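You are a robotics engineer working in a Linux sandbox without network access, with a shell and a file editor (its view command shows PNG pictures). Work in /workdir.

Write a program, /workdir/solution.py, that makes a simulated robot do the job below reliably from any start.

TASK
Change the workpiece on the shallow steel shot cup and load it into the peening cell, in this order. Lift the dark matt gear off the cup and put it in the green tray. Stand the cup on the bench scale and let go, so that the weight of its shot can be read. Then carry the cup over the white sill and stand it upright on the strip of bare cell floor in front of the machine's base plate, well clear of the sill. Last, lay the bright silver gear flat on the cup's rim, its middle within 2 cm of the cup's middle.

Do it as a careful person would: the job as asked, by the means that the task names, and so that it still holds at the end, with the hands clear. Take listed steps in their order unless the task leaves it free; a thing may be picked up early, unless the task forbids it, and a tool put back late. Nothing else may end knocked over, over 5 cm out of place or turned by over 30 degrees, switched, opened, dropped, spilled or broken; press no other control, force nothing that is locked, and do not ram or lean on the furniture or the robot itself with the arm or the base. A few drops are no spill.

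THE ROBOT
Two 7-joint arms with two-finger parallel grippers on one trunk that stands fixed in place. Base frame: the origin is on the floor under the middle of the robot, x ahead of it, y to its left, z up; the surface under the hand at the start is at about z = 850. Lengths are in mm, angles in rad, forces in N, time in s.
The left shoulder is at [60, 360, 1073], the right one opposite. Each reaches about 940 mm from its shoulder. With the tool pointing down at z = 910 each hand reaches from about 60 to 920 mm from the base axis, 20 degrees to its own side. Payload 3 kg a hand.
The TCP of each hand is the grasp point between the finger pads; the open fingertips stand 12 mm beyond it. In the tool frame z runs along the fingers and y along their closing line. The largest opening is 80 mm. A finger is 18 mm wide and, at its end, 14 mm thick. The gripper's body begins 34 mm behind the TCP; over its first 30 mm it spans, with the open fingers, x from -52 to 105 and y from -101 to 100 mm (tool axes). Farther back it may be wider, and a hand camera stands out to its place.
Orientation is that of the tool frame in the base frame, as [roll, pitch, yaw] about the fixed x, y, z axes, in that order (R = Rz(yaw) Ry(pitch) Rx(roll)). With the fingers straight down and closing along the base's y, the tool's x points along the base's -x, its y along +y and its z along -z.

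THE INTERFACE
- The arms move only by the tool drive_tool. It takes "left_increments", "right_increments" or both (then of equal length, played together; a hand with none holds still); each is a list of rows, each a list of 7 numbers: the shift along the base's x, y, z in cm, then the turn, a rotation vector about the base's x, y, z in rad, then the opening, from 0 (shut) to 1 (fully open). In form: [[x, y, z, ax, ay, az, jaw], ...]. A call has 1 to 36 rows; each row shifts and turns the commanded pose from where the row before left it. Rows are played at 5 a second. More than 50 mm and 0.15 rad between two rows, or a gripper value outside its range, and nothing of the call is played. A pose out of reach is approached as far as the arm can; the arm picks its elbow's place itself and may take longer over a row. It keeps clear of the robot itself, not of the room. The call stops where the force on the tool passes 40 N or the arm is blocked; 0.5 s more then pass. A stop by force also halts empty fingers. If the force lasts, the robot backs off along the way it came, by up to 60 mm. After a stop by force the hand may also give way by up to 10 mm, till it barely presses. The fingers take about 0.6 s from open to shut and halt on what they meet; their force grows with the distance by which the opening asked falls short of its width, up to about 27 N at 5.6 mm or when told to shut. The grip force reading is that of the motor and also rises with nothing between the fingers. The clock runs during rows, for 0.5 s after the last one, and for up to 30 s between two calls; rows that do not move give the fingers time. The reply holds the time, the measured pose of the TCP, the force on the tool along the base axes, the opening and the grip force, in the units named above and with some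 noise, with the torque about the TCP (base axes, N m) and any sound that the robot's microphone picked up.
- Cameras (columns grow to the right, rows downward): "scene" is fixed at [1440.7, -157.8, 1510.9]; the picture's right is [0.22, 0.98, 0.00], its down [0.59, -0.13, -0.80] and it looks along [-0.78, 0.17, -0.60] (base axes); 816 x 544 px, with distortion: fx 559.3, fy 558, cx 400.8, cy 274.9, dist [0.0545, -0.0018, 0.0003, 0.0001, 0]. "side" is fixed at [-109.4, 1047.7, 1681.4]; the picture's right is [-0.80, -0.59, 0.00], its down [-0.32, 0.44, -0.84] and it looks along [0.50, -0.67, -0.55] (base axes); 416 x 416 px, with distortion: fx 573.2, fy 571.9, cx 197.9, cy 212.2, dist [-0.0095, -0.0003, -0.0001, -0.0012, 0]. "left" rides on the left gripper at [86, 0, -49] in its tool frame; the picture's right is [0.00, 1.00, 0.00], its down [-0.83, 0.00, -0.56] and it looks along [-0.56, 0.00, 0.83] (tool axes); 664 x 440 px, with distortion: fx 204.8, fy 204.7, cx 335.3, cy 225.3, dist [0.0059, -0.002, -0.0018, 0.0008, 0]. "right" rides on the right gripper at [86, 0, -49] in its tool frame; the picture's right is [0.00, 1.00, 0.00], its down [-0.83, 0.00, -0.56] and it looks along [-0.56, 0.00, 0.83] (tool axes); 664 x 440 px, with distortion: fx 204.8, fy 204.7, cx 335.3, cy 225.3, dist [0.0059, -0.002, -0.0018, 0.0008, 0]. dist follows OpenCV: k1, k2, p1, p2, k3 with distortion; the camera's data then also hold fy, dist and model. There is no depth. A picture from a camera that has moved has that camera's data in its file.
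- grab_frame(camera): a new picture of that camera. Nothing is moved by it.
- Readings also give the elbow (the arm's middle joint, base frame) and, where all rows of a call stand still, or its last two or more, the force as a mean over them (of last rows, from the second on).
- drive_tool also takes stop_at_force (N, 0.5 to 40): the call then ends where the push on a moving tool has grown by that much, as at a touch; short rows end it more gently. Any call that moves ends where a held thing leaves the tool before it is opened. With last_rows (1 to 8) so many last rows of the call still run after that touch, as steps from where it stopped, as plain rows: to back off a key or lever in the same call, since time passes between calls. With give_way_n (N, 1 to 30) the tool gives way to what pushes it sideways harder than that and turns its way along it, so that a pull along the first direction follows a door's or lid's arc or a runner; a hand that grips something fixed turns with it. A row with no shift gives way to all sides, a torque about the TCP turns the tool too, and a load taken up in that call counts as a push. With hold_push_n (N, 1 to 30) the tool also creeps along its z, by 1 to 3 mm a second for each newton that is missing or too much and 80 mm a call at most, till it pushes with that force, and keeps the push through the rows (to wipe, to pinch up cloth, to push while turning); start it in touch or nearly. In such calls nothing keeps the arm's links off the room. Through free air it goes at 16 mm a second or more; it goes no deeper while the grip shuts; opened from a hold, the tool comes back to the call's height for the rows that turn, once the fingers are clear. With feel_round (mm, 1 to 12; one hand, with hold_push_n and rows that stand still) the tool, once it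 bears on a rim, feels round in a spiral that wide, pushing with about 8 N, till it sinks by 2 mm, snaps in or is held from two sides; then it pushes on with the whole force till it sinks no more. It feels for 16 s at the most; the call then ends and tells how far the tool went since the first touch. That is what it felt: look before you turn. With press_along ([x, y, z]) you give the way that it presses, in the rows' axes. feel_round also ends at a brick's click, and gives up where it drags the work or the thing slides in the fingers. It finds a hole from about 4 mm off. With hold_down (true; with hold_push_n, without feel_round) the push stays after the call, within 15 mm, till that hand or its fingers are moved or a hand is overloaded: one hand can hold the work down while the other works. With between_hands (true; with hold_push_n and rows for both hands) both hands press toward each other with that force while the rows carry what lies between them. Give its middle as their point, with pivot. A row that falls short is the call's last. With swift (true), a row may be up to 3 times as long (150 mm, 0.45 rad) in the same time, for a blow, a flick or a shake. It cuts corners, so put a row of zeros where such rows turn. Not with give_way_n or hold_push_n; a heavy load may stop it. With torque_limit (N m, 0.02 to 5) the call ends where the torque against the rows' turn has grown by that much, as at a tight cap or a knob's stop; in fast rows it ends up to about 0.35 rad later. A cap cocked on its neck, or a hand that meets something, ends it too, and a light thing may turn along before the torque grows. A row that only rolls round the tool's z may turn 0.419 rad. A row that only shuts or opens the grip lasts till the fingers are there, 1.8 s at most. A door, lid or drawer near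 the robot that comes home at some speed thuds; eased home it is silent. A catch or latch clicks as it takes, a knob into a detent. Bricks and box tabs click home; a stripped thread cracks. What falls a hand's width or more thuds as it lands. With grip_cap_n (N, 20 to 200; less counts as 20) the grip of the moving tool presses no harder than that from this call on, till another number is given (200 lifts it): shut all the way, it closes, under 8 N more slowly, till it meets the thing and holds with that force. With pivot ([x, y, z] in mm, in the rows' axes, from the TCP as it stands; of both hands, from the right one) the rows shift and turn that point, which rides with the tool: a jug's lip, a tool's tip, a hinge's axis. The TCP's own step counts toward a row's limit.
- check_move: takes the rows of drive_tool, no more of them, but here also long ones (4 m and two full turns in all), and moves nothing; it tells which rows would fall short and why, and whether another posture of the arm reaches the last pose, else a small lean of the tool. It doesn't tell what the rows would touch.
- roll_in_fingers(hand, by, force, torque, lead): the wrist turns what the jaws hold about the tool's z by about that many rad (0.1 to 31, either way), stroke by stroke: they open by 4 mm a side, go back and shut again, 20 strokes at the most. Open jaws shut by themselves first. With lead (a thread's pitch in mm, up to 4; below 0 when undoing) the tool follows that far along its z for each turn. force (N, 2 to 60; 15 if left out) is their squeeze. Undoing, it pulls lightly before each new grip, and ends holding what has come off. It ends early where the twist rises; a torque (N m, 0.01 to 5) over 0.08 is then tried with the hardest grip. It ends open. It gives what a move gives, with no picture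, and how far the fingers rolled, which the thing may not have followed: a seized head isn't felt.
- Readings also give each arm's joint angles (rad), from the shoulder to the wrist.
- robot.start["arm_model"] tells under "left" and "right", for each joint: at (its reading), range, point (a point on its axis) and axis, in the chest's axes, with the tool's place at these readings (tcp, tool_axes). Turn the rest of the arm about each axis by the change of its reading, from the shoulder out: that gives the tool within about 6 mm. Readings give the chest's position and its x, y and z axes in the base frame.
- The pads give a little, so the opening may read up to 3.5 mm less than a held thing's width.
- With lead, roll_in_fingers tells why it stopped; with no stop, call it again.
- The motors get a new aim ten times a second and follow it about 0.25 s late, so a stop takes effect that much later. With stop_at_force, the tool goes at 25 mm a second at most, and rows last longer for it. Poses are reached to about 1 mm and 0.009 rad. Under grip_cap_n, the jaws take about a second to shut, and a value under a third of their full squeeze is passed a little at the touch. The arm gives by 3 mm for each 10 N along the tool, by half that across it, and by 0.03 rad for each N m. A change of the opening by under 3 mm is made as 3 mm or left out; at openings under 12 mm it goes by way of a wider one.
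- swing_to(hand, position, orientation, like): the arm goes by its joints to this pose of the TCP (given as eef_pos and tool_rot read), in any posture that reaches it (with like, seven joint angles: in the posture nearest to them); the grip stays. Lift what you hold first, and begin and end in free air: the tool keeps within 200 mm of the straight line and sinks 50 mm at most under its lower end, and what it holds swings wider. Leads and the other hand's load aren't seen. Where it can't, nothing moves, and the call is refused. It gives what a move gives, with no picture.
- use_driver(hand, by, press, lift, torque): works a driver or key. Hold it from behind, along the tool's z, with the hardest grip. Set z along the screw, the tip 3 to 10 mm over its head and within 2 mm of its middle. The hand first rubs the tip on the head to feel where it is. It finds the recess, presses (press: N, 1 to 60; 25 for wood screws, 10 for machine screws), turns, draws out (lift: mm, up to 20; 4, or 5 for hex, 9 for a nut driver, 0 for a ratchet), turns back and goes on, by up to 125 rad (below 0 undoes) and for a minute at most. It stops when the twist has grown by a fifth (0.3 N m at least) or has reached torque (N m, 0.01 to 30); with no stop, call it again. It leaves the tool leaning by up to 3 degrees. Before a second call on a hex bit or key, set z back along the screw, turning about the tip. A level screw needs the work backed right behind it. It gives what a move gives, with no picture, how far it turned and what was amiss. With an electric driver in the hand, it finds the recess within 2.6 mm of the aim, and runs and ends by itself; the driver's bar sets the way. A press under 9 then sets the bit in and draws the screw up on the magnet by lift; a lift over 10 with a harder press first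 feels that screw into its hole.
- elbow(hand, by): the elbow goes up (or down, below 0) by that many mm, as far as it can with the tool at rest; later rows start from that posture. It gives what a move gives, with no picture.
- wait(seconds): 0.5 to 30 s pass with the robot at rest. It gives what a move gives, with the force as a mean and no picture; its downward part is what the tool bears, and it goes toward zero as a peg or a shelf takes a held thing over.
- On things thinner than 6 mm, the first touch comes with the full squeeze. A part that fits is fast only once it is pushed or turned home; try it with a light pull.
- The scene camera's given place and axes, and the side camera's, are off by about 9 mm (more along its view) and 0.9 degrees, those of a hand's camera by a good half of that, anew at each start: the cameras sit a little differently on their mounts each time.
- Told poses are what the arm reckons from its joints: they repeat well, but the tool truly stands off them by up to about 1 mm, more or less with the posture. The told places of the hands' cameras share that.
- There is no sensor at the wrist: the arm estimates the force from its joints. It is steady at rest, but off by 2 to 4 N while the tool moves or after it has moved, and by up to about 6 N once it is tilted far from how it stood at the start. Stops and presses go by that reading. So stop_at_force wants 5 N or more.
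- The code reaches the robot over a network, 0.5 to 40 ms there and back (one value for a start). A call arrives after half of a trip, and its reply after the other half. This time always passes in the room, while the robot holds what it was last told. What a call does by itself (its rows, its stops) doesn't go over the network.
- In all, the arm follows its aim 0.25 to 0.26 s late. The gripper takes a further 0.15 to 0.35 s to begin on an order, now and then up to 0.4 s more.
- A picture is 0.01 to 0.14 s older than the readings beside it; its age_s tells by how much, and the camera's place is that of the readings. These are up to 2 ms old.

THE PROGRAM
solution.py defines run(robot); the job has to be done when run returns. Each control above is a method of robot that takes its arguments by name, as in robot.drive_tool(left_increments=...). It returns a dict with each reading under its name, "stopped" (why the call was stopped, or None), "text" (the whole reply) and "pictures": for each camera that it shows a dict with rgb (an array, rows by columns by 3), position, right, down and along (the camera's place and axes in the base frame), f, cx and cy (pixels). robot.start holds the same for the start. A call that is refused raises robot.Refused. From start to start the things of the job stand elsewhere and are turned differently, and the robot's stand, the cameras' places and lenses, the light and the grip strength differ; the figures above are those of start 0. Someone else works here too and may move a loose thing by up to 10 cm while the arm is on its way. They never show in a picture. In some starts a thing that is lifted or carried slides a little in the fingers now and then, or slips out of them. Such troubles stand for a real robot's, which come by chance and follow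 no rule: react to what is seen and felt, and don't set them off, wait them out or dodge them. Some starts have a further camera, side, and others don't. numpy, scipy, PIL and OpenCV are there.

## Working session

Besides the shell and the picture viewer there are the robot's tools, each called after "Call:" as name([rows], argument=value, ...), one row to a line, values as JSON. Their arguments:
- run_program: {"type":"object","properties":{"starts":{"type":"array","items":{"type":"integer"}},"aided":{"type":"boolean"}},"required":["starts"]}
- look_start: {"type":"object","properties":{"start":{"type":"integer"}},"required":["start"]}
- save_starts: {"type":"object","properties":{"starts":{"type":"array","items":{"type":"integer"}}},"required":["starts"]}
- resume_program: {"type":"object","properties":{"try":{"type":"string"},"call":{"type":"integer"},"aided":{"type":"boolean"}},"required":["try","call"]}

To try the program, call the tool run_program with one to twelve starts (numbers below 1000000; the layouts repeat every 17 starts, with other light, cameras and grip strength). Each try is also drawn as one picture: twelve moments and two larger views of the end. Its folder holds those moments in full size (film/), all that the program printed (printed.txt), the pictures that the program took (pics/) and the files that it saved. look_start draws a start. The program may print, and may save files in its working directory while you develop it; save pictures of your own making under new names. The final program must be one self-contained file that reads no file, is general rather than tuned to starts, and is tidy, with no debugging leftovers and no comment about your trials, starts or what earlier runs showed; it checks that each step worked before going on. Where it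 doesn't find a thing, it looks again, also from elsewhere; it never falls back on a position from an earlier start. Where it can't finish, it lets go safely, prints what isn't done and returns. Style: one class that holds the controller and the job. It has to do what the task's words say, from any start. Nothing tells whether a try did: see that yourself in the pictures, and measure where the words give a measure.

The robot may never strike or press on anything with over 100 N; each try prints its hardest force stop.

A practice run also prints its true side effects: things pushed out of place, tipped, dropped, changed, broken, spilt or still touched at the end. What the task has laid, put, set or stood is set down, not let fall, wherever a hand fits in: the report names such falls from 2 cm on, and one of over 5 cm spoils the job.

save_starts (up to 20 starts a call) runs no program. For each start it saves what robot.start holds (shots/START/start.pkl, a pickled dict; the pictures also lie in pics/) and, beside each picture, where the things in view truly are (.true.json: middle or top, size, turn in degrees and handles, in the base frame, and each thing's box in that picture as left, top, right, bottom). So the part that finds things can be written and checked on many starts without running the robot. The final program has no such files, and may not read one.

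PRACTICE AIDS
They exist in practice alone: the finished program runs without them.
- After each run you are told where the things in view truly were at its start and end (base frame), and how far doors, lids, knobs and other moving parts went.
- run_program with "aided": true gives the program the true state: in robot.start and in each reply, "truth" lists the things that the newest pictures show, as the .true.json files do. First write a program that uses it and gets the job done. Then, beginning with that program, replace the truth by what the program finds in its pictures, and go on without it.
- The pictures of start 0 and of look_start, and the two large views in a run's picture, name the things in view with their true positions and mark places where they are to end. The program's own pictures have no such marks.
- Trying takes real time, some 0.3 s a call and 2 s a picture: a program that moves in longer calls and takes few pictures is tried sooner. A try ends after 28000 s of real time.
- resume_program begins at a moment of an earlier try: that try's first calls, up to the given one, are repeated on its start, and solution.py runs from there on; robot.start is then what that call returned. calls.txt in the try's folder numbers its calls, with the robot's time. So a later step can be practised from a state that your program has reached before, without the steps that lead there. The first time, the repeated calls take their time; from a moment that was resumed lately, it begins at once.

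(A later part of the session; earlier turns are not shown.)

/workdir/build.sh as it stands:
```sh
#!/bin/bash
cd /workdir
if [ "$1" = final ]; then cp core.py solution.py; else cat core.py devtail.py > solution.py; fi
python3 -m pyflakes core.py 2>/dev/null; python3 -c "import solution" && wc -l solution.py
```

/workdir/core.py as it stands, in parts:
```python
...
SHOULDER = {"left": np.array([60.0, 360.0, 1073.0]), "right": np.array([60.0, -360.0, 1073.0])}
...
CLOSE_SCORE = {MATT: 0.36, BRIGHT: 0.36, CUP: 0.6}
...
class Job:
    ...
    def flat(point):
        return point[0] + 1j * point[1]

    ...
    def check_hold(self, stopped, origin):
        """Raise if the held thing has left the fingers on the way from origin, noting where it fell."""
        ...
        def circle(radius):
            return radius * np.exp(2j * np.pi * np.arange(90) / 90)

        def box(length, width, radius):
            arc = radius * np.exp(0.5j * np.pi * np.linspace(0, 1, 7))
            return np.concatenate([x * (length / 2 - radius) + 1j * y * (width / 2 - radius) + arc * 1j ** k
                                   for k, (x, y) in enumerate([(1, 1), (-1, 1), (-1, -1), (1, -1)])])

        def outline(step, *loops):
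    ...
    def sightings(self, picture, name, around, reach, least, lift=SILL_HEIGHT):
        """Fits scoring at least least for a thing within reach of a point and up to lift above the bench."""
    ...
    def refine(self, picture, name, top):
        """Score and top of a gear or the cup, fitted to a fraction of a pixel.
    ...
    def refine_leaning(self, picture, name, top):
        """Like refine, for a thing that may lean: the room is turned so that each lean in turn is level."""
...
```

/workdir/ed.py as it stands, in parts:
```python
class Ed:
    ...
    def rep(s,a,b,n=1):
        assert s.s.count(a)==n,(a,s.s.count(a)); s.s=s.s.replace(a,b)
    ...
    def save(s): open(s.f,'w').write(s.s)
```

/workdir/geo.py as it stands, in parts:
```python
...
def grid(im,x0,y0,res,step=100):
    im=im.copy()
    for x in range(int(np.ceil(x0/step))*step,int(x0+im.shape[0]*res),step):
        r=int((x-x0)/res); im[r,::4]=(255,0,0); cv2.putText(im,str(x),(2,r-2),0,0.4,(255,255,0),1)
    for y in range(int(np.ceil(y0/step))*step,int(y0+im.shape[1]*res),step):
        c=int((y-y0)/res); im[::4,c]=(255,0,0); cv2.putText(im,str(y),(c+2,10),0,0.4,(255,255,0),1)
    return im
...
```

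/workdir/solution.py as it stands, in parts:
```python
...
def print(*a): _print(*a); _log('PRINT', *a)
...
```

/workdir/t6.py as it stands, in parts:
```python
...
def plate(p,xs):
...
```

```bash
cd /workdir && sed -n 700,1020p core.py; cat devtail.py
```

```text
            picture = self.view(np.array([x, y, last[2]]), wish - SIDE[self.hand] * swivel, tilt, rise=110)
            fits = self.sightings(picture, name, (x, y), 320, FAR_SCORE[name])
            yield sorted(fits, key=lambda fit: self.apart(fit[1], last) / 800 - fit[0])

    def find(self, name, wish=None, tilt=None, foot=None, hints=()):
        """Measure where a gear or the cup is now, looking round if it has gone from its place."""
        wish = self.aim[self.hand][3] if wish is None else wish
        tilt = self.aim[self.hand][4] if tilt is None else tilt
        further = ([top for _, top, _ in fits[:2]] for fits in self.look_round(name, wish, tilt))
        swivels = itertools.cycle((0, 0, 0.9, -0.9))
        for guesses, swivel in zip(itertools.chain([[self.place[name], *hints]], further), swivels):
            for guess in guesses:
                found = self.examine(name, guess, wish + swivel, tilt, foot)
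                if found:
                    return found
        raise LookupError(f"the {name} is nowhere to be seen")

    def find_wide(self, name):
        """Measure where the tray or the scale is now, from high enough to see all of it."""
        for fits in self.look_round(name, *self.aim[self.hand][3:]):
            if fits:
                _, self.place[name], self.turn[name] = fits[0]
                return
        raise LookupError(f"the {name} is nowhere to be seen")

    def confirm(self, name):
        """Take a last look at a thing from right above it and raise if it seems to have gone.

        A place that was doubted before and has been found again since then is trusted.
        """
        place = self.place[name]
        if name in self.doubted and self.apart(self.doubted[name], place) < 8:
            return
        pitch, _, _, turns = SEARCH[name]
        picture = self.photograph(self.hand)
        if name in SIZE:
            fits = self.match(picture, name, place, 12, pitch, self.turn[name] + np.radians([-2, 0, 2]), [1.0], 0.3)
        else:
            fits = self.match(picture, name, place, 5, pitch / 2, turns, [1.0], 0.6)
        if not fits or fits[0][0] < LAST_SCORE[name]:
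            self.doubted[name] = place
            raise RuntimeError(f"the {name} seems to have been moved")

    def fit_mount(self, views, top, doubt):
        """The camera's mount error, the gear's top and the misfit, from views of a gear with its top near top."""
        def misfit(unknowns):
            error, point = unknowns[:6], unknowns[6:]
            terms = [error[:3] / [4, 4, 8], error[3:] / 0.007, [(point[2] - top[2]) / doubt]]
            for picture, sighted in views:
                camera = self.corrected(picture, error)
                ray = self.camera_axes(camera) @ self.camera_axes(picture).T @ (sighted - picture["position"])
                miss = camera["position"] + ray - point
                terms.append((miss - 0.75 * (miss @ ray) * ray / (ray @ ray)) / 0.5)
            return np.concatenate(terms)

        fit = optimize.least_squares(misfit, np.r_[np.zeros(6), top], x_scale="jac")
        return fit.x[:6], fit.x[6:], fit.cost

    def calibrate(self, name, hints=()):
        """Work out how the working hand's camera sits from three views of a gear. Return picture and top."""
        known = self.place[name]
        for _ in range(3):
            swivel = np.clip(SIDE[self.hand] * (self.azimuth(self.hand, known) - self.aim[self.hand][3]), 0.2, 2.2)
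            if self.apart(self.place[name], SHOULDER[self.hand]) > 640:
                swivel = 2.2
            views = []
            for offset, tilt in ((-1.0, 0.4), (0.0, 0.0), (1.0, 0.4)):
                wish = self.azimuth(self.hand, self.place[name]) - SIDE[self.hand] * (swivel + offset)
                views.append(self.find(name, wish, tilt, hints=hints))
            picture, top = views[-1]
            unmoved = self.bench_felt and self.apart(top, known) < 20
            error, top, misfit = self.fit_mount(views, *((known, 0.7) if unmoved else (top, 50.0)))
            if misfit < 15:
                self.mount_error[self.hand], self.mount_views[self.hand] = error, (views, top)
                picture = self.corrected(picture, error)
                self.place[name] = self.settled(picture, name, top)
                return picture, top
        raise RuntimeError(f"the views of the {name} do not agree")

    def easiest_to_view(self, places):
        """Index of the place round which the working hand can turn most freely."""
        return np.argmin([abs(self.apart(place, SHOULDER[self.hand]) - 520) for place in places])

    def survey_cell(self):
        """Find the sill and the base plate."""
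        pictures = []
        for poses in CELL_LOOKS:
            pictures += self.look_from(poses)
            sill_score, sill = max(self.fit_sill(picture) for picture in pictures)
            plate_score, plate = max(self.fit_plate(picture, sill) for picture in pictures)
            if sill_score > 300 and plate_score > 180 and 520 < plate[1] - plate[0] < 720:
                self.sill, self.plate = sill, plate
                return
        raise LookupError("the sill and the base plate are nowhere to be seen")

    def survey_bench(self):
        """Find the tray and the scale. Return the places that look like gears, the likeliest first."""
        fits = {MATT: [], TRAY: [], SCALE: []}
        for count, poses in enumerate(BENCH_LOOKS, 1):
            for picture in self.look_from(poses):
                self.clutter = np.r_[self.clutter, self.clutter_in(picture, picture["position"], 300)]
                for name, found in fits.items():
                    found += self.sightings(picture, name, picture["position"], 360, FAR_SCORE[name], HEIGHT[CUP])
                    found.sort(key=lambda fit: -fit[0])
            gears = []
            for _, top, _ in fits[MATT]:
                if all(self.apart(top, other) > 35 for other in gears):
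                    gears.append(top)
            missing = [name for name in SIZE if not fits[name]] + ["second gear"] * (len(gears) < 2)
            if count > 1 and not missing and all(fits[name][0][0] > FAR_SCORE[name] + 0.12 for name in SIZE):
                break
        if missing:
            raise LookupError(f"the {missing[0]} is nowhere to be seen")
        for name in SIZE:
            _, self.place[name], self.turn[name] = fits[name][0]
        return gears

    def brightness(self, picture, top):
        colours, _, grid = self.plan_view(picture, top, 16, 16, 1.0)
        return colours[abs(abs(grid - self.flat(top)) - 11) < 4].mean()

    def tell_gears_apart(self, gears):
        """Measure both gears. The matt one lies higher, on the cup; if neither does, it is the darker."""
        self.employ(min(SIDE, key=lambda hand: self.apart(SHOULDER[hand], self.place[TRAY])))
        self.place[MATT] = gears[self.easiest_to_view(gears[:2])]
        first = self.calibrate(MATT, gears)
        others = [top for top in gears if self.apart(top, first[1]) > 35]
        self.place[BRIGHT] = others[0]
        second = self.find(BRIGHT, tilt=0.0, hints=others[1:])
        if abs(first[1][2] - second[1][2]) < HEIGHT[CUP] / 2:  # perhaps one gear, moved and so met twice
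            first = self.find(MATT, tilt=0.0, hints=gears)
        step = first[1][2] - second[1][2]
        stacked = abs(step) > HEIGHT[CUP] / 2
        self.bench = first[1][2] - HEIGHT[MATT] - (HEIGHT[CUP] if stacked and step > 0 else 0)
        if step < 0 if stacked else self.brightness(*first) > self.brightness(*second):
            first, second = second, first
        for name in SIZE:
            self.place[name][2] = self.bench + HEIGHT[name]
        for name, (picture, top) in ((MATT, first), (BRIGHT, second)):
            self.place[name] = self.settled(picture, name, top)
        self.place[CUP] = np.r_[self.place[MATT][:2], self.bench + HEIGHT[CUP]]

    # ------------------------------------------------------------- handling

    def feel_bench(self, pose):
        """Touch down with the open fingers, expected at the pose, and correct all heights by what is felt."""
        shift = self.feel_down(pose, 9, 15)
        if abs(shift + 3) > 12:
            raise RuntimeError("the fingertips did not meet the bench")
        self.move_to_height(self.aim[self.hand][2] + 3, 30.0)
        self.bench += shift
        self.bench_felt = True
        self.place = {name: place + [0, 0, shift] for name, place in self.place.items()}
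        for hand, (views, top) in self.mount_views.items():
            self.mount_error[hand] = self.fit_mount(views, top + [0, 0, shift], 0.5)[0]

    def fetch(self, name, target):
        """Pick a thing up with the hand and the tilt that also serve at the target."""
        for looks in range(4):
            cost, hand, tilt, yaw = self.plan(name, self.seat(target))
            if looks and hand == self.hand and np.abs(self.aim[hand][3:] - [yaw, tilt]).max() < 0.5:
                break
            self.employ(hand)
            if hand not in self.mount_error:
                self.calibrate((MATT, BRIGHT)[self.easiest_to_view([self.place[MATT], self.place[BRIGHT]])])
            if target in SIZE and not looks:
                self.find_wide(target)
            self.find(name, yaw, tilt, self.place[name][2] - HEIGHT[name])
        if cost >= 1000 or hand != self.hand:
            raise RuntimeError(f"no hand reaches both the {name} and the {target}")
        x, y, top = self.place[name]
        tips = self.tip_depth(tilt)
        self.travel([x, y, top + tips + 30, yaw, tilt])
        self.move({hand: np.array([x, y, top + tips + 12, yaw, tilt])}, 90.0)
        self.confirm(name)
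        if not self.bench_felt:
            self.feel_bench(np.array([x, y, self.ground((x, y)) + tips, yaw, tilt]))
        foot = self.place[name][2] - HEIGHT[name]
        raised = foot > self.ground((x, y)) + 6
        if raised and name == MATT and name not in self.dropped:
            self.place[CUP] = np.array([x, y, foot])
        depth = foot + tips + (2.5 if raised else 1.4)
        if self.move({hand: np.array([x, y, depth, yaw, tilt])}, 14.0, touch=8):
            if self.aim[hand][2] > depth + 5:
                self.blocked.append((self.place[name], yaw))
                raise RuntimeError(f"a finger met something beside the {name}")
            self.move_to_height(self.aim[hand][2] + 1)
        width = self.set_fingers(0.0)
        if not 33 < width < 44:
            self.set_fingers(max(READY, min(width + 12, 80)))
            raise RuntimeError(f"the fingers did not get hold of the {name}")
        self.held, self.hang = name, self.aim[hand][2] - foot
        self.move_to_height(max(self.travel_height(x), self.aim[hand][2] + 14), 60.0)

    def bring_over(self, seat):
        """Carry the held thing to above the seat. Return the pose at which it would stand there."""
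        yaw, tilt = self.aim[self.hand][3:]
        _, yaw = self.stance(self.hand, seat + [0, 0, HEIGHT[self.held]], tilt, yaw, seat[2])
        pose = np.array([seat[0], seat[1], seat[2] + self.hang, yaw, tilt])
        self.travel(pose)
        if self.apart(self.aim[self.hand], pose) > 15:
            raise RuntimeError(f"the {self.held} cannot be brought to its place")
        return pose

    def set_down(self, pose):
        """Lower the held thing until it is felt to stand, at about this pose, and let go."""
        if abs(self.feel_down(pose, 7, 7)) > 11:
            raise RuntimeError(f"the {self.held} did not come to rest where it should")
        self.let_go()

    def let_go(self):
        self.set_fingers(READY)
        pose = self.aim[self.hand]
        self.place[self.held] = np.array([pose[0], pose[1], pose[2] - self.hang + HEIGHT[self.held]])
        self.held = None
        self.move_to_height(pose[2] + 45)

    def deliver(self, target):
        """Carry the held thing low to the target, wherever that stands now, and set it down."""
        if target == CUP:
            self.find(target, foot=self.seat(target)[2])
        elif target in SIZE and self.doubted.get(target) is self.place[target]:
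            self.find_wide(target)
        pose = self.bring_over(self.seat(target))
        if target != FLOOR:
            self.confirm(target)
        self.set_down(pose)

    def rests_on(self, name, target):
        """Look whether a thing rests on the target, at the height that this gives it."""
        if target in SIZE:
            self.find_wide(target)
        self.find(name)
        place, seat = self.place[name], self.seat(target)
        return self.apart(place, seat) < TOLERANCE[target] and abs(place[2] - HEIGHT[name] - seat[2]) < 2

    def transfer(self, name, target):
        """Put a thing on the target and see that it rests there; start afresh after any mishap."""
        for attempt in range(9):
            try:
                if not self.held:
                    if attempt > 4 and self.rests_on(name, target):
                        return
                    self.fetch(name, target)
                self.deliver(target)
                if self.rests_on(name, target):
                    return
                print(f"The {name} does not rest properly on the {target}; taking it again.")
            except (RuntimeError, self.robot.Refused) as trouble:
                print(f"Trying again: {trouble}.")
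                self.back_off()
        raise RuntimeError(f"the {name} could not be put on the {target}")

    def back_off(self):
        """Rise clear of the bench after a mishap."""
        pose = self.aim[self.hand]
        try:
            self.move_to_height(max(pose[2], self.travel_height(pose[0])))
        except RuntimeError as trouble:
            print(f"While backing off: {trouble}.")

    # -------------------------------------------------------------- the job

    def unload(self):
        self.survey_cell()
        self.tell_gears_apart(self.survey_bench())
        self.transfer(MATT, TRAY)

    def weigh(self):
        self.transfer(CUP, SCALE)
        self.reading = self.robot.wait(seconds=3)

    def load(self):
        """Stand the cup on the part of the strip that is best reached with both it and the bright gear."""
        spots = [np.array([self.sill + depth, np.clip(shoulder[1], self.plate[0] + 110, self.plate[1] - 110), self.bench])
                 for shoulder in SHOULDER.values() for depth in (120, 105)]
        self.place[FLOOR] = min(spots, key=lambda spot: (
            self.plan(CUP, spot)[0] + self.plan(BRIGHT, spot + [0, 0, HEIGHT[CUP]])[0] - spot[0]))
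        self.transfer(CUP, FLOOR)

    def cover(self):
        self.transfer(BRIGHT, CUP)
        if not 65 < self.place[CUP][0] - self.sill < STRIP_WIDTH - 45:
            raise RuntimeError("the cup no longer stands in the middle of the bare strip")

    def withdraw(self):
        """Set down whatever is still held and take the working hand clear."""
        try:
            if self.held:
                origin = self.place[self.held] - [0, 0, HEIGHT[self.held]]
                self.set_down(self.bring_over(origin))
        except self.troubles as trouble:
            print(f"Could not put back what was held: {trouble}.")
        try:
            if self.held:
                self.move_to_height(self.bench + self.hang - 6, 10.0, touch=7)
                self.let_go()
            if self.hand:
                self.park(self.hand)
        except self.troubles as trouble:
            print(f"Could not take the hand clear: {trouble}.")

    def run(self):
        steps = [
            (self.unload, "put the matt gear in the green tray"),
            (self.weigh, "weigh the cup"),
            (self.load, "stand the cup on the cell floor"),
            (self.cover, "lay the bright gear on the cup"),
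        ]
        try:
            while steps:
                steps[0][0]()
                steps.pop(0)
            print("The job is done.")
        except self.troubles as trouble:
            print(f"Stopped: {trouble}. Not done: {'; '.join(words for _, words in steps)}.")
        self.withdraw()


def run(robot):
    Job(robot).run()


# ---- DEV ONLY ----
import time as _time
np.set_printoptions(precision=2, suppress=True, linewidth=200)
def _log(*a): open('log.txt', 'a').write(' '.join(map(str, a)) + '\n')
_print = print
def print(*a): _print(*a); _log('PRINT', *a)
class _Spy:
    def __init__(s, r): s._r = r; s.n = 0; s.start = r.start; s.Refused = r.Refused
    def __getattr__(s, k):
        f = getattr(s._r, k)
        def g(**a):
            s.n += 1; r = f(**a)
            if k == 'grab_frame':
                _log('  #%d picture %s' % (s.n, a['camera']), {t['name']: t['centre'] for t in r.get('truth', []) if t['name'] in ('matt gear', 'bright gear', 'shot cup')} or '')
            else:
                hs = [h for h in SIDE if h + '_increments' in a]
                snd = [l for l in r['text'].split('\n') if 'sound' in l.lower() or 'heard' in l or 'short' in l]
                _log('#%d t%.1f %s' % (s.n, r['clock'], k), *['%s n%d %s rot%s w%.1f g%.0f F%s' % (h[0], len(a[h + '_increments']), r[h + '_eef_pos'], np.round(s.job.measured(h)[3:] if r is None else r[h + '_tool_rot'], 2), r[h + '_grip_width'], r[h + '_finger_force'], r[h + '_ft_force']) for h in hs], 'touch' if 'stop_at_force' in a else '', (r['stopped'] or '').replace('the force on the tool changed by as much as was asked; the commanded pose now lies on the row','@').split('@')[0][:230], snd or '')
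            return r
        return g
class Dev(Job):
    def move(s, goals, *a, **k):
        try: return super().move(goals, *a, **k)
        finally:
            for h, g in goals.items():
                e = s.measured(h) - g
                if not s.reading['stopped'] and (np.linalg.norm(e[:3]) > 2.5 or abs(e[3:]).max() > .02): _log('   OFF', h, e, 'stretch %.0f' % s.stretch(h, g), s.reading[h + '_joint angles'])
    def recognise(s, p, name, guess):
        s._fits = []; r = super().recognise(p, name, guess); _log('    recognise', name, 'guess', np.array(guess), '->', r, s._fits); return r
    def refine(s, p, name, top):
        r = super().refine(p, name, top); s._fits.append('%.2f@%s' % (r[0], r[1].round())); return r
    def sightings(s, p, name, *a):
        r = super().sightings(p, name, *a)
        if name in SIZE or a[1] > 200: _log('    sightings', name, ['%.2f@%s' % (f[0], f[1].round()) for f in r[:3]])
        return r
    def match(s, p, name, middle, reach, *a):
        r = super().match(p, name, middle, reach, *a)
        if reach in (5, 12) and len(a) == 4: _log('    CONFIRM', name, ['%.2f off %s' % (f[0], (f[1] - middle).round(1)) for f in r[:1]])
        return r
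    def refine_leaning(s, p, name, top):
        n = len(s._fits); r = super().refine_leaning(p, name, top); del s._fits[n:]; s._fits.append('L%.2f@%s' % (r[0], r[1].round())); return r
    def route(s, goal):
        r = super().route(goal); way = [s.aim[s.hand]] + r
        if s.apart(way[0], way[-1]) > 80:
            g = np.arange(200, 1000, 4.)[:, None] + 1j * np.arange(-700, 700, 4.)
            im = np.dstack([(255 - 160 * s.unevenness(g, [])).astype(np.uint8)] * 3).copy()
            px = lambda p: (int((p[1] + 700) / 4), int((p[0] - 200) / 4))
            for a, b in zip(way, way[1:]): cv2.line(im, px(a), px(b), (0, 0, 255), 1); cv2.circle(im, px(b), 2, (255, 0, 0), -1)
            cv2.imwrite('route_%03d.png' % s.robot.n, im)
            _log('    route', [p[:2].round().tolist() for p in way])
        return r
    def plan(s, name, seat):
        r = super().plan(name, seat); _log('    plan', name, seat, 'cost %.0f %s tilt %.2f yaw %.2f' % r); return r
    def calibrate(s, *a):
        r = super().calibrate(*a); e = s.mount_error[s.hand]; _log('    calibrated', s.hand, e[:3], np.degrees(e[3:]), r[1]); return r
    def feel_bench(s, pose):
        b = s.bench; super().feel_bench(pose); _log('    felt bench %.1f -> %.1f' % (b, s.bench), s.mount_error[s.hand][:3])
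    def transfer(s, name, target):
        _log('== transfer', name, target, 'bench %.1f sill %.0f' % (s.bench, s.sill), np.round(s.plate), {k: v.round(1).tolist() for k, v in s.place.items()})
        super().transfer(name, target); _log('== rests', name, s.place[name], 'seat', s.seat(target))
def run(robot):
    t = _time.process_time(); spy = _Spy(robot); job = spy.job = Dev(spy)
    job.run(); _log('END clock', job.reading['clock'], 'cpu %.0f' % (_time.process_time() - t))
```

```bash
cd /workdir && grep -n -B14 -A14 "seems to have" runs/010_start65/log.txt | cut -c1-220; echo ------; grep -n -B8 -A8 "OFF right \[-11.45" runs/010_start101/log.txt | cut -c1-240; echo -----; grep -n -B6 -A25 "PRINT Trying" runs/010_start101/log.txt | cut -c1-220; ls runs/010_start65 runs/010_start65/pics | head -70
```

```text
144-#87 t132.4 drive_tool r n2 [804.9, -275.6, 935.4] rot[ 3.14 -0.   -0.25] w52.2 g0 F[0.5, 0.2, -1.2]   
145-  #88 picture right 
146-    recognise cup guess [ 841.1 -286.2  865.5] -> [ 840.98 -286.57  864.6 ] ['0.85@[ 841. -287.  865.]', '0.14@[ 736. -290.  865.]', '0.16@[ 736. -227.  865.]']
147-== rests cup [ 840.98 -286.57  864.6 ] seat [ 841.1 -286.2  850.6]
148-== transfer bright gear cup bench 850.6 sill 736 [-396.  216.] {'green tray': [613.2, -389.4, 872.6], 'scale': [404.3, 143.6, 868.6], 'matt gear': [610.7, -387.1, 864.6], 'bright gear': [478.8, -462.3, 860.6], 'cup':
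149-    plan bright gear [ 840.98 -286.57  864.6 ] cost 21 right tilt 0.00 yaw 2.86
150-#89 t135.5 drive_tool r n12 [442.7, -450.4, 929.9] rot[-3.14 -0.   -0.28] w52.2 g0 F[1.4, 2.5, -0.2]   
151-  #90 picture right 
152-    recognise bright gear guess [ 478.75 -462.28  860.6 ] -> [ 478.81 -462.4   861.37] ['0.85@[ 479. -462.  861.]']
153-    plan bright gear [ 840.98 -286.57  864.6 ] cost 21 right tilt 0.00 yaw 2.86
154-#91 t137.4 drive_tool r n2 [479.4, -462.3, 925.1] rot[-3.14 -0.   -0.28] w52.2 g0 F[1.1, 1.4, -0.8]   
155-#92 t139.0 drive_tool r n5 [479.2, -462.5, 884.3] rot[-3.14 -0.   -0.28] w52.2 g0 F[1.0, 1.3, 0.9]   
156-  #93 picture right 
157-    CONFIRM bright gear ['0.07 off [-4.5  0.5  0. ]']
158:PRINT Trying again: the bright gear seems to have been moved.
159-#94 t140.5 drive_tool r n5 [479.3, -462.7, 925.3] rot[-3.14 -0.   -0.28] w52.2 g0 F[0.0, 0.1, -0.6]   
160-    plan bright gear [ 840.98 -286.57  864.6 ] cost 21 right tilt 0.00 yaw 2.86
161-#95 t141.5 drive_tool r n2 [441.9, -451.9, 930.1] rot[-3.14 -0.   -0.28] w52.2 g0 F[0.0, 1.1, -1.0]   
162-  #96 picture right 
163-    recognise bright gear guess [ 478.51 -462.35  860.6 ] -> [ 520.96 -548.24  861.86] ['0.71@[ 521. -548.  862.]']
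164-#97 t144.6 drive_tool r n12 [520.0, -510.0, 930.7] rot[ 3.14  0.   -1.53] w52.2 g0 F[0.0, 0.9, -1.7]   
165-  #98 picture right 
166-    recognise bright gear guess [ 520.96 -548.24  861.86] -> [ 520.05 -548.86  861.57] ['0.84@[ 520. -549.  862.]']
167-    plan bright gear [ 840.98 -286.57  864.6 ] cost 22 right tilt 0.00 yaw 1.61
168-#99 t145.8 drive_tool r n2 [521.0, -548.1, 925.0] rot[-3.14  0.   -1.53] w52.2 g0 F[-0.4, 0.5, -1.4]   
169-#100 t147.3 drive_tool r n5 [521.0, -548.3, 884.2] rot[-3.14  0.   -1.53] w52.2 g0 F[0.2, 0.4, 0.4]   
170-  #101 picture right 
171-    CONFIRM bright gear ['0.60 off [-0.5  0.5  0. ]']
172-#102 t149.5 drive_tool r n8 [520.8, -548.0, 863.1] rot[-3.14  0.   -1.53] w52.2 g0 F[0.3, -0.5, 0.8] touch  
------
70-    sightings green tray ['0.93@[ 538. -301.  872.]']
71-#43 t61.0 drive_tool r n5 [501.9, -308.4, 936.2] rot[-3.14  0.    0.18] w51.7 g0 F[0.3, -0.7, -0.4]   
72-  #44 picture right 
73-    recognise matt gear guess [ 539.85 -301.55  866.2 ] -> [ 540.54 -301.02  865.32] ['0.87@[ 541. -301.  865.]', '0.22@[ 480. -184.  856.]', '0.18@[ 567. -257.  867.]']
74-== rests matt gear [ 540.16 -301.07  864.4 ] seat [ 537.87 -300.53  854.4 ]
75-== transfer cup scale bench 850.4 sill 750 [-456.  194.] {'green tray': [537.9, -300.5, 872.4], 'scale': [419.1, 345.3, 868.4], 'matt gear': [540.2, -301.1, 864.4], 'bright gear': [370.9, 67.1, 860.4], 'cup': [499.6, -42.4, 864.4]}
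76-    plan cup [419.11 345.31 868.4 ] cost 29 right tilt 0.17 yaw 3.33
77-#45 t65.4 drive_tool r n18 [412.3, 324.8, 1047.7] rot[3.14 0.   0.56] w51.7 g0 F[-0.1, -0.5, -1.7]   
78:   OFF right [-11.45 -23.41  -0.7   -0.    -0.  ] stretch 731 [0.808, 0.932, 0.632, 0.817, -0.496, 1.511, -2.442]
79-#46 t66.4 drive_tool r n2 [412.0, 325.0, 1048.2] rot[3.14 0.   0.56] w51.7 g0 F[-0.3, -0.8, -1.5]   
80-   OFF right [-11.75 -23.21  -0.2   -0.    -0.  ] stretch 731 [0.808, 0.932, 0.632, 0.819, -0.496, 1.51, -2.442]
81-  #47 picture right 
82-    sightings scale ['0.70@[413. 347. 868.]']
83-#48 t69.6 drive_tool r n11 [452.2, -51.6, 934.1] rot[ 3.14 -0.17  0.18] w51.7 g0 F[0.4, -0.8, -0.3]   
84-  #49 picture right 
85-    recognise cup guess [499.56 -42.36 864.4 ] -> [499.67 -42.57 864.4 ] ['0.77@[500. -43. 864.]', '0.31@[491. -71. 864.]', '0.33@[580.  28. 864.]']
86-    plan cup [412.82 346.52 868.4 ] cost 29 right tilt 0.17 yaw 3.33
-----
160-  #94 picture right 
161-    CONFIRM bright gear ['0.77 off [0.  0.5 0. ]']
162-#95 t142.0 drive_tool r n8 [370.5, 67.8, 865.1] rot[-3.14 -0.17  0.1 ] w51.5 g0 F[1.1, 0.2, -1.2] touch  
163-#96 t143.4 drive_tool r n1 [370.5, 67.9, 865.2] rot[-3.14 -0.17  0.1 ] w39.6 g39 F[1.1, 0.4, -1.1]   
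164-#97 t144.9 drive_tool r n6 [369.9, 68.1, 904.8] rot[-3.14 -0.17  0.1 ] w0.0 g22 F[-0.1, -0.8, -1.4]  stopped in row 6 (right hand): the held thing left the tool; the commanded pose is now the measured one 
165-#98 t145.9 wait   
166:PRINT Trying again: the bright gear slipped out of the fingers.
167-#99 t147.2 drive_tool r n4 [370.4, 67.4, 925.4] rot[-3.14 -0.17  0.1 ] w0.0 g22 F[0.6, -0.3, -1.4]   
168-    plan bright gear [ 870.76 -347.48  864.4 ] cost 30 right tilt 0.17 yaw 3.24
169-#100 t148.6 drive_tool r n4 [322.3, 63.0, 930.3] rot[-3.14 -0.17  0.1 ] w51.9 g0 F[0.4, -0.3, -2.0]   
170-  #101 picture right 
171-    recognise bright gear guess [370.13  67.24 860.4 ] -> [369.53  67.21 860.04] ['0.85@[370.  67. 860.]', '0.18@[310.  13. 881.]', '0.15@[300.  76. 855.]', '0.18@[305.  44. 864.]', '0.18@[288. 111. 852.]', '0.16@[31
172-    plan bright gear [ 870.76 -347.48  864.4 ] cost 30 right tilt 0.17 yaw 3.24
173-#102 t150.3 drive_tool r n4 [369.3, 68.1, 925.3] rot[-3.14 -0.17  0.1 ] w51.9 g0 F[-0.1, 0.4, -1.1]   
174-#103 t151.8 drive_tool r n5 [369.3, 68.1, 885.9] rot[-3.14 -0.17  0.1 ] w51.9 g0 F[0.5, -0.6, -1.3]   
175-  #104 picture right 
176-    CONFIRM bright gear ['0.81 off [-0.5  0.5  0. ]']
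177-#105 t154.0 drive_tool r n8 [369.3, 67.9, 864.9] rot[-3.14 -0.17  0.1 ] w51.9 g0 F[-0.1, -0.8, -1.1] touch  
178-#106 t155.6 drive_tool r n1 [369.3, 67.9, 864.9] rot[-3.14 -0.17  0.1 ] w39.4 g39 F[-0.3, -0.7, -0.9]   
179-#107 t157.3 drive_tool r n6 [369.3, 67.9, 904.9] rot[-3.14 -0.17  0.1 ] w39.4 g39 F[1.3, 0.4, -2.9]   
180-    route [[370.0, 67.0], [675.0, -261.0], [818.0, -351.0]]
181-#108 t158.3 drive_tool r n2 [369.6, 67.7, 913.9] rot[-3.14 -0.17  0.1 ] w39.4 g38 F[1.3, 0.4, -2.7]   
182-#109 t162.8 drive_tool r n20 [675.1, -261.8, 913.7] rot[-3.13 -0.18  0.08] w39.4 g39 F[0.5, 0.0, -1.8]   
183-#110 t165.1 drive_tool r n9 [818.6, -351.7, 913.9] rot[-3.13 -0.17  0.07] w39.4 g39 F[0.2, -0.4, -2.8]   
184-  #111 picture right 
185-    recognise cup guess [ 870.76 -347.48  864.4 ] -> [ 870.45 -347.3   864.4 ] ['0.87@[ 870. -347.  864.]', '0.44@[ 839. -386.  864.]', '0.27@[ 872. -386.  864.]']
186-#112 t166.9 drive_tool r n5 [870.7, -347.1, 914.1] rot[-3.14 -0.17  0.07] w39.4 g39 F[0.8, -0.1, -1.6]   
187-  #113 picture right 
188-    CONFIRM cup ['0.76 off [0.7 0.7 0. ]']
189-#114 t169.0 drive_tool r n8 [871.0, -347.3, 888.8] rot[-3.14 -0.18  0.07] w39.4 g39 F[0.9, -0.6, -2.3] touch  
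190-#115 t172.9 drive_tool r n17 [871.3, -347.8, 878.9] rot[-3.14 -0.18  0.07] w39.4 g39 F[0.9, -0.9, -1.4] touch stopped in row 17 (right hand):  
191-#116 t173.9 wait   
runs/010_start65:
calls.txt
film
film.png
log.txt
pics
printed.txt
route_031.png
route_054.png
route_075.png
route_104.png
solution.py

runs/010_start65/pics:
000_left.json
000_left.png
000_right.json
000_right.png
000_scene.json
000_scene.png
000_side.json
000_side.png
002_left.json
002_left.png
003_right.json
003_right.png
005_left.json
005_left.png
006_right.json
006_right.png
009_left.json
009_left.png
010_right.json
010_right.png
014_right.json
014_right.png
016_right.json
016_right.png
019_right.json
019_right.png
021_right.json
021_right.png
023_right.json
023_right.png
026_right.json
026_right.png
029_right.json
029_right.png
041_right.json
041_right.png
051_right.json
051_right.png
053_right.json
053_right.png
056_right.json
056_right.png
058_right.json
058_right.png
062_right.json
062_right.png
069_right.json
069_right.png
078_right.json
078_right.png
081_right.json
081_right.png
085_right.json
085_right.png
088_right.json
088_right.png
```

```bash
cd /workdir && cp core.py v/core_v4.py && awk 'length > 118 {print FILENAME": "FNR": "length}' core.py; cat ed.py; python3 -m pyflakes core.py; python3 -m pycodestyle --max-line-length=120 core.py 2>&1 | head
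```

```text
core.py: 474: 121
core.py: 485: 120
core.py: 576: 120
core.py: 611: 122
core.py: 974: 122
class Ed:
    def __init__(s,f='core.py'): s.f=f; s.s=open(f).read()
    def rep(s,a,b,n=1):
        assert s.s.count(a)==n,(a,s.s.count(a)); s.s=s.s.replace(a,b)
    def span(s,a,b,new):
        i=s.s.index(a); j=s.s.index(b,i); s.s=s.s[:i]+new+s.s[j:]
    def save(s): open(s.f,'w').write(s.s)
python3.13: No module named pycodestyle
python3.13: No module named pyflakes
```

```bash
cd /workdir && python3 - <<'E'
from ed import Ed
e=Ed()
e.rep('''                links = np.diff(points)
                parts.append((points[1:] - links / 2, 1j * links / abs(links), np.full(len(links), weight / len(links))))
''','''                links = np.diff(points)
                weights = np.full(len(links), weight / len(links))
                parts.append((points[1:] - links / 2, 1j * links / abs(links), weights))
''')
e.rep('''        gear = outline(0.3, (teeth, 0.75), (circle(5), 0.25))
''','''        gear = outline(0.3, (teeth, 0.75), (circle(5), 0.25))
        display, key = box(61, 24, 1) - 86j, circle(9) + 55 - 85j
''')
e.rep('''(box(61, 24, 1) - 86j, 0.25), (circle(9) + 55 - 85j, 0.15)),''','''(display, 0.25), (key, 0.15)),''')
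e.rep('''            cells = (self.flat(top) + self.flat(change) + points * spin * (1 + change[2] * growth) - grid[0, 0]) / pitch
''','''            outline = self.flat(top) + self.flat(change) + points * spin * (1 + change[2] * growth)
            cells = (outline - grid[0, 0]) / pitch
''')
e.rep('''        least = CLOSE_SCORE[name]
        tops = [top for _, top, _ in self.sightings(picture, name, guess, 130, least / (2 + (name in self.dropped)))]
        fits = [self.refine(picture, name, top) for top in tops]
        if name in self.dropped and not any(score > least + 0.2 for score, _ in fits):
            leaning = [self.refine_leaning(picture, name, top) for top in tops]
            fits = [max(level, (score - 0.08, top), key=lambda fit: fit[0]) for level, (score, top) in zip(fits, leaning)]
''','''        least, dropped = CLOSE_SCORE[name], name in self.dropped
        tops = [top for _, top, _ in self.sightings(picture, name, guess, 130, least / (3 if dropped else 2))]
        fits = [self.refine(picture, name, top) for top in tops]
        if dropped and not any(score > least + 0.2 for score, _ in fits):
            for index, top in enumerate(tops):
                score, leaning = self.refine_leaning(picture, name, top)
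                if score > fits[index][0] + 0.08:
                    fits[index] = score - 0.08, leaning
''')
e.rep('''        spots = [np.array([self.sill + depth, np.clip(shoulder[1], self.plate[0] + 110, self.plate[1] - 110), self.bench])
                 for shoulder in SHOULDER.values() for depth in (120, 105)]
''','''        right, left = self.plate
        spots = [np.array([self.sill + depth, np.clip(shoulder[1], right + 110, left - 110), self.bench])
                 for shoulder in SHOULDER.values() for depth in (120, 105)]
''')
e.rep('''        origin = self.aim[self.hand] if self.held else None
        self.reading = self.robot.drive_tool(**order)
''','''        origins = dict(self.aim)
        self.reading = self.robot.drive_tool(**order)
''')
e.rep("self.check_hold(stopped, origin)\n        if stopped and","self.check_hold(stopped, origins[self.hand])\n        if stopped and")
e.rep("        self.bench_felt = False\n","        self.bench_felt = False  # whether that height has been checked by touch\n")
e.rep("        self.place = {}\n        self.turn = {}\n","        self.place = {}  # where each thing was last seen or left\n        self.turn = {}  # how the tray and the scale are turned\n")
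e.rep("        self.dropped = set()\n","        self.dropped = set()  # things that have slipped and so may not lie level\n")
e.rep("        self.held = None\n        self.hang","        self.held = None  # the thing between its fingers\n        self.hang")
e.save()
E
awk 'length > 118 {print FILENAME": "FNR": "length}' core.py
python3 - <<'E'
import ast,re
src=open('/workdir/core.py').read(); t=ast.parse(src)
for n in ast.walk(t):
    if isinstance(n,ast.FunctionDef) and len(re.findall(r'\b'+n.name+r'\b',src))<2: print('unused def',n.name)
for n in t.body:
    if isinstance(n,ast.Assign):
        for x in ast.walk(n.targets[0]):
            if isinstance(x,ast.Name) and len(re.findall(r'\b'+x.id+r'\b',src))<2: print('unused const',x.id)
for n in ast.walk(t):
    if isinstance(n,ast.FunctionDef):
        st={x.id for x in ast.walk(n) if isinstance(x,ast.Name) and isinstance(x.ctx,ast.Store)}|{a.arg for a in n.args.args}
        ld={x.id for x in ast.walk(n) if isinstance(x,ast.Name) and isinstance(x.ctx,ast.Load)}
        u=st-ld-{'_','self'}
        if u: print(n.name,u)
E
diff v/core_v4.py core.py | head -90; ./build.sh final; cmp core.py solution.py; grep -nE "open\(|imwrite|truth|pickle|import " solution.py
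```

```text
unused def __init__
90c90
<         self.held = None
---
>         self.held = None  # the thing between its fingers
93c93
<         self.bench_felt = False
---
>         self.bench_felt = False  # whether that height has been checked by touch
96,97c96,97
<         self.place = {}
<         self.turn = {}
---
>         self.place = {}  # where each thing was last seen or left
>         self.turn = {}  # how the tray and the scale are turned
99c99
<         self.dropped = set()
---
>         self.dropped = set()  # things that have slipped and so may not lie level
207c207
<         origin = self.aim[self.hand] if self.held else None
---
>         origins = dict(self.aim)
219c219
<             self.check_hold(stopped, origin)
---
>             self.check_hold(stopped, origins[self.hand])
474c474,475
<                 parts.append((points[1:] - links / 2, 1j * links / abs(links), np.full(len(links), weight / len(links))))
---
>                 weights = np.full(len(links), weight / len(links))
>                 parts.append((points[1:] - links / 2, 1j * links / abs(links), weights))
479a481
>         display, key = box(61, 24, 1) - 86j, circle(9) + 55 - 85j
485c487
<             SCALE: outline(1, (box(*SIZE[SCALE], 19), 0.6), (box(61, 24, 1) - 86j, 0.25), (circle(9) + 55 - 85j, 0.15)),
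---
>             SCALE: outline(1, (box(*SIZE[SCALE], 19), 0.6), (display, 0.25), (key, 0.15)),
576c578,579
<             cells = (self.flat(top) + self.flat(change) + points * spin * (1 + change[2] * growth) - grid[0, 0]) / pitch
---
>             outline = self.flat(top) + self.flat(change) + points * spin * (1 + change[2] * growth)
>             cells = (outline - grid[0, 0]) / pitch
606,607c609,610
<         least = CLOSE_SCORE[name]
<         tops = [top for _, top, _ in self.sightings(picture, name, guess, 130, least / (2 + (name in self.dropped)))]
---
>         least, dropped = CLOSE_SCORE[name], name in self.dropped
>         tops = [top for _, top, _ in self.sightings(picture, name, guess, 130, least / (3 if dropped else 2))]
609,611c612,616
<         if name in self.dropped and not any(score > least + 0.2 for score, _ in fits):
<             leaning = [self.refine_leaning(picture, name, top) for top in tops]
<             fits = [max(level, (score - 0.08, top), key=lambda fit: fit[0]) for level, (score, top) in zip(fits, leaning)]
---
>         if dropped and not any(score > least + 0.2 for score, _ in fits):
>             for index, top in enumerate(tops):
>                 score, leaning = self.refine_leaning(picture, name, top)
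>                 if score > fits[index][0] + 0.08:
>                     fits[index] = score - 0.08, leaning
974c979,980
<         spots = [np.array([self.sill + depth, np.clip(shoulder[1], self.plate[0] + 110, self.plate[1] - 110), self.bench])
---
>         right, left = self.plate
>         spots = [np.array([self.sill + depth, np.clip(shoulder[1], right + 110, left - 110), self.bench])
1026 solution.py
8:import itertools
10:import cv2
11:import numpy as np
12:from scipy import fft, ndimage, optimize
13:from scipy.sparse.csgraph import dijkstra
14:from scipy.spatial.transform import Rotation
```

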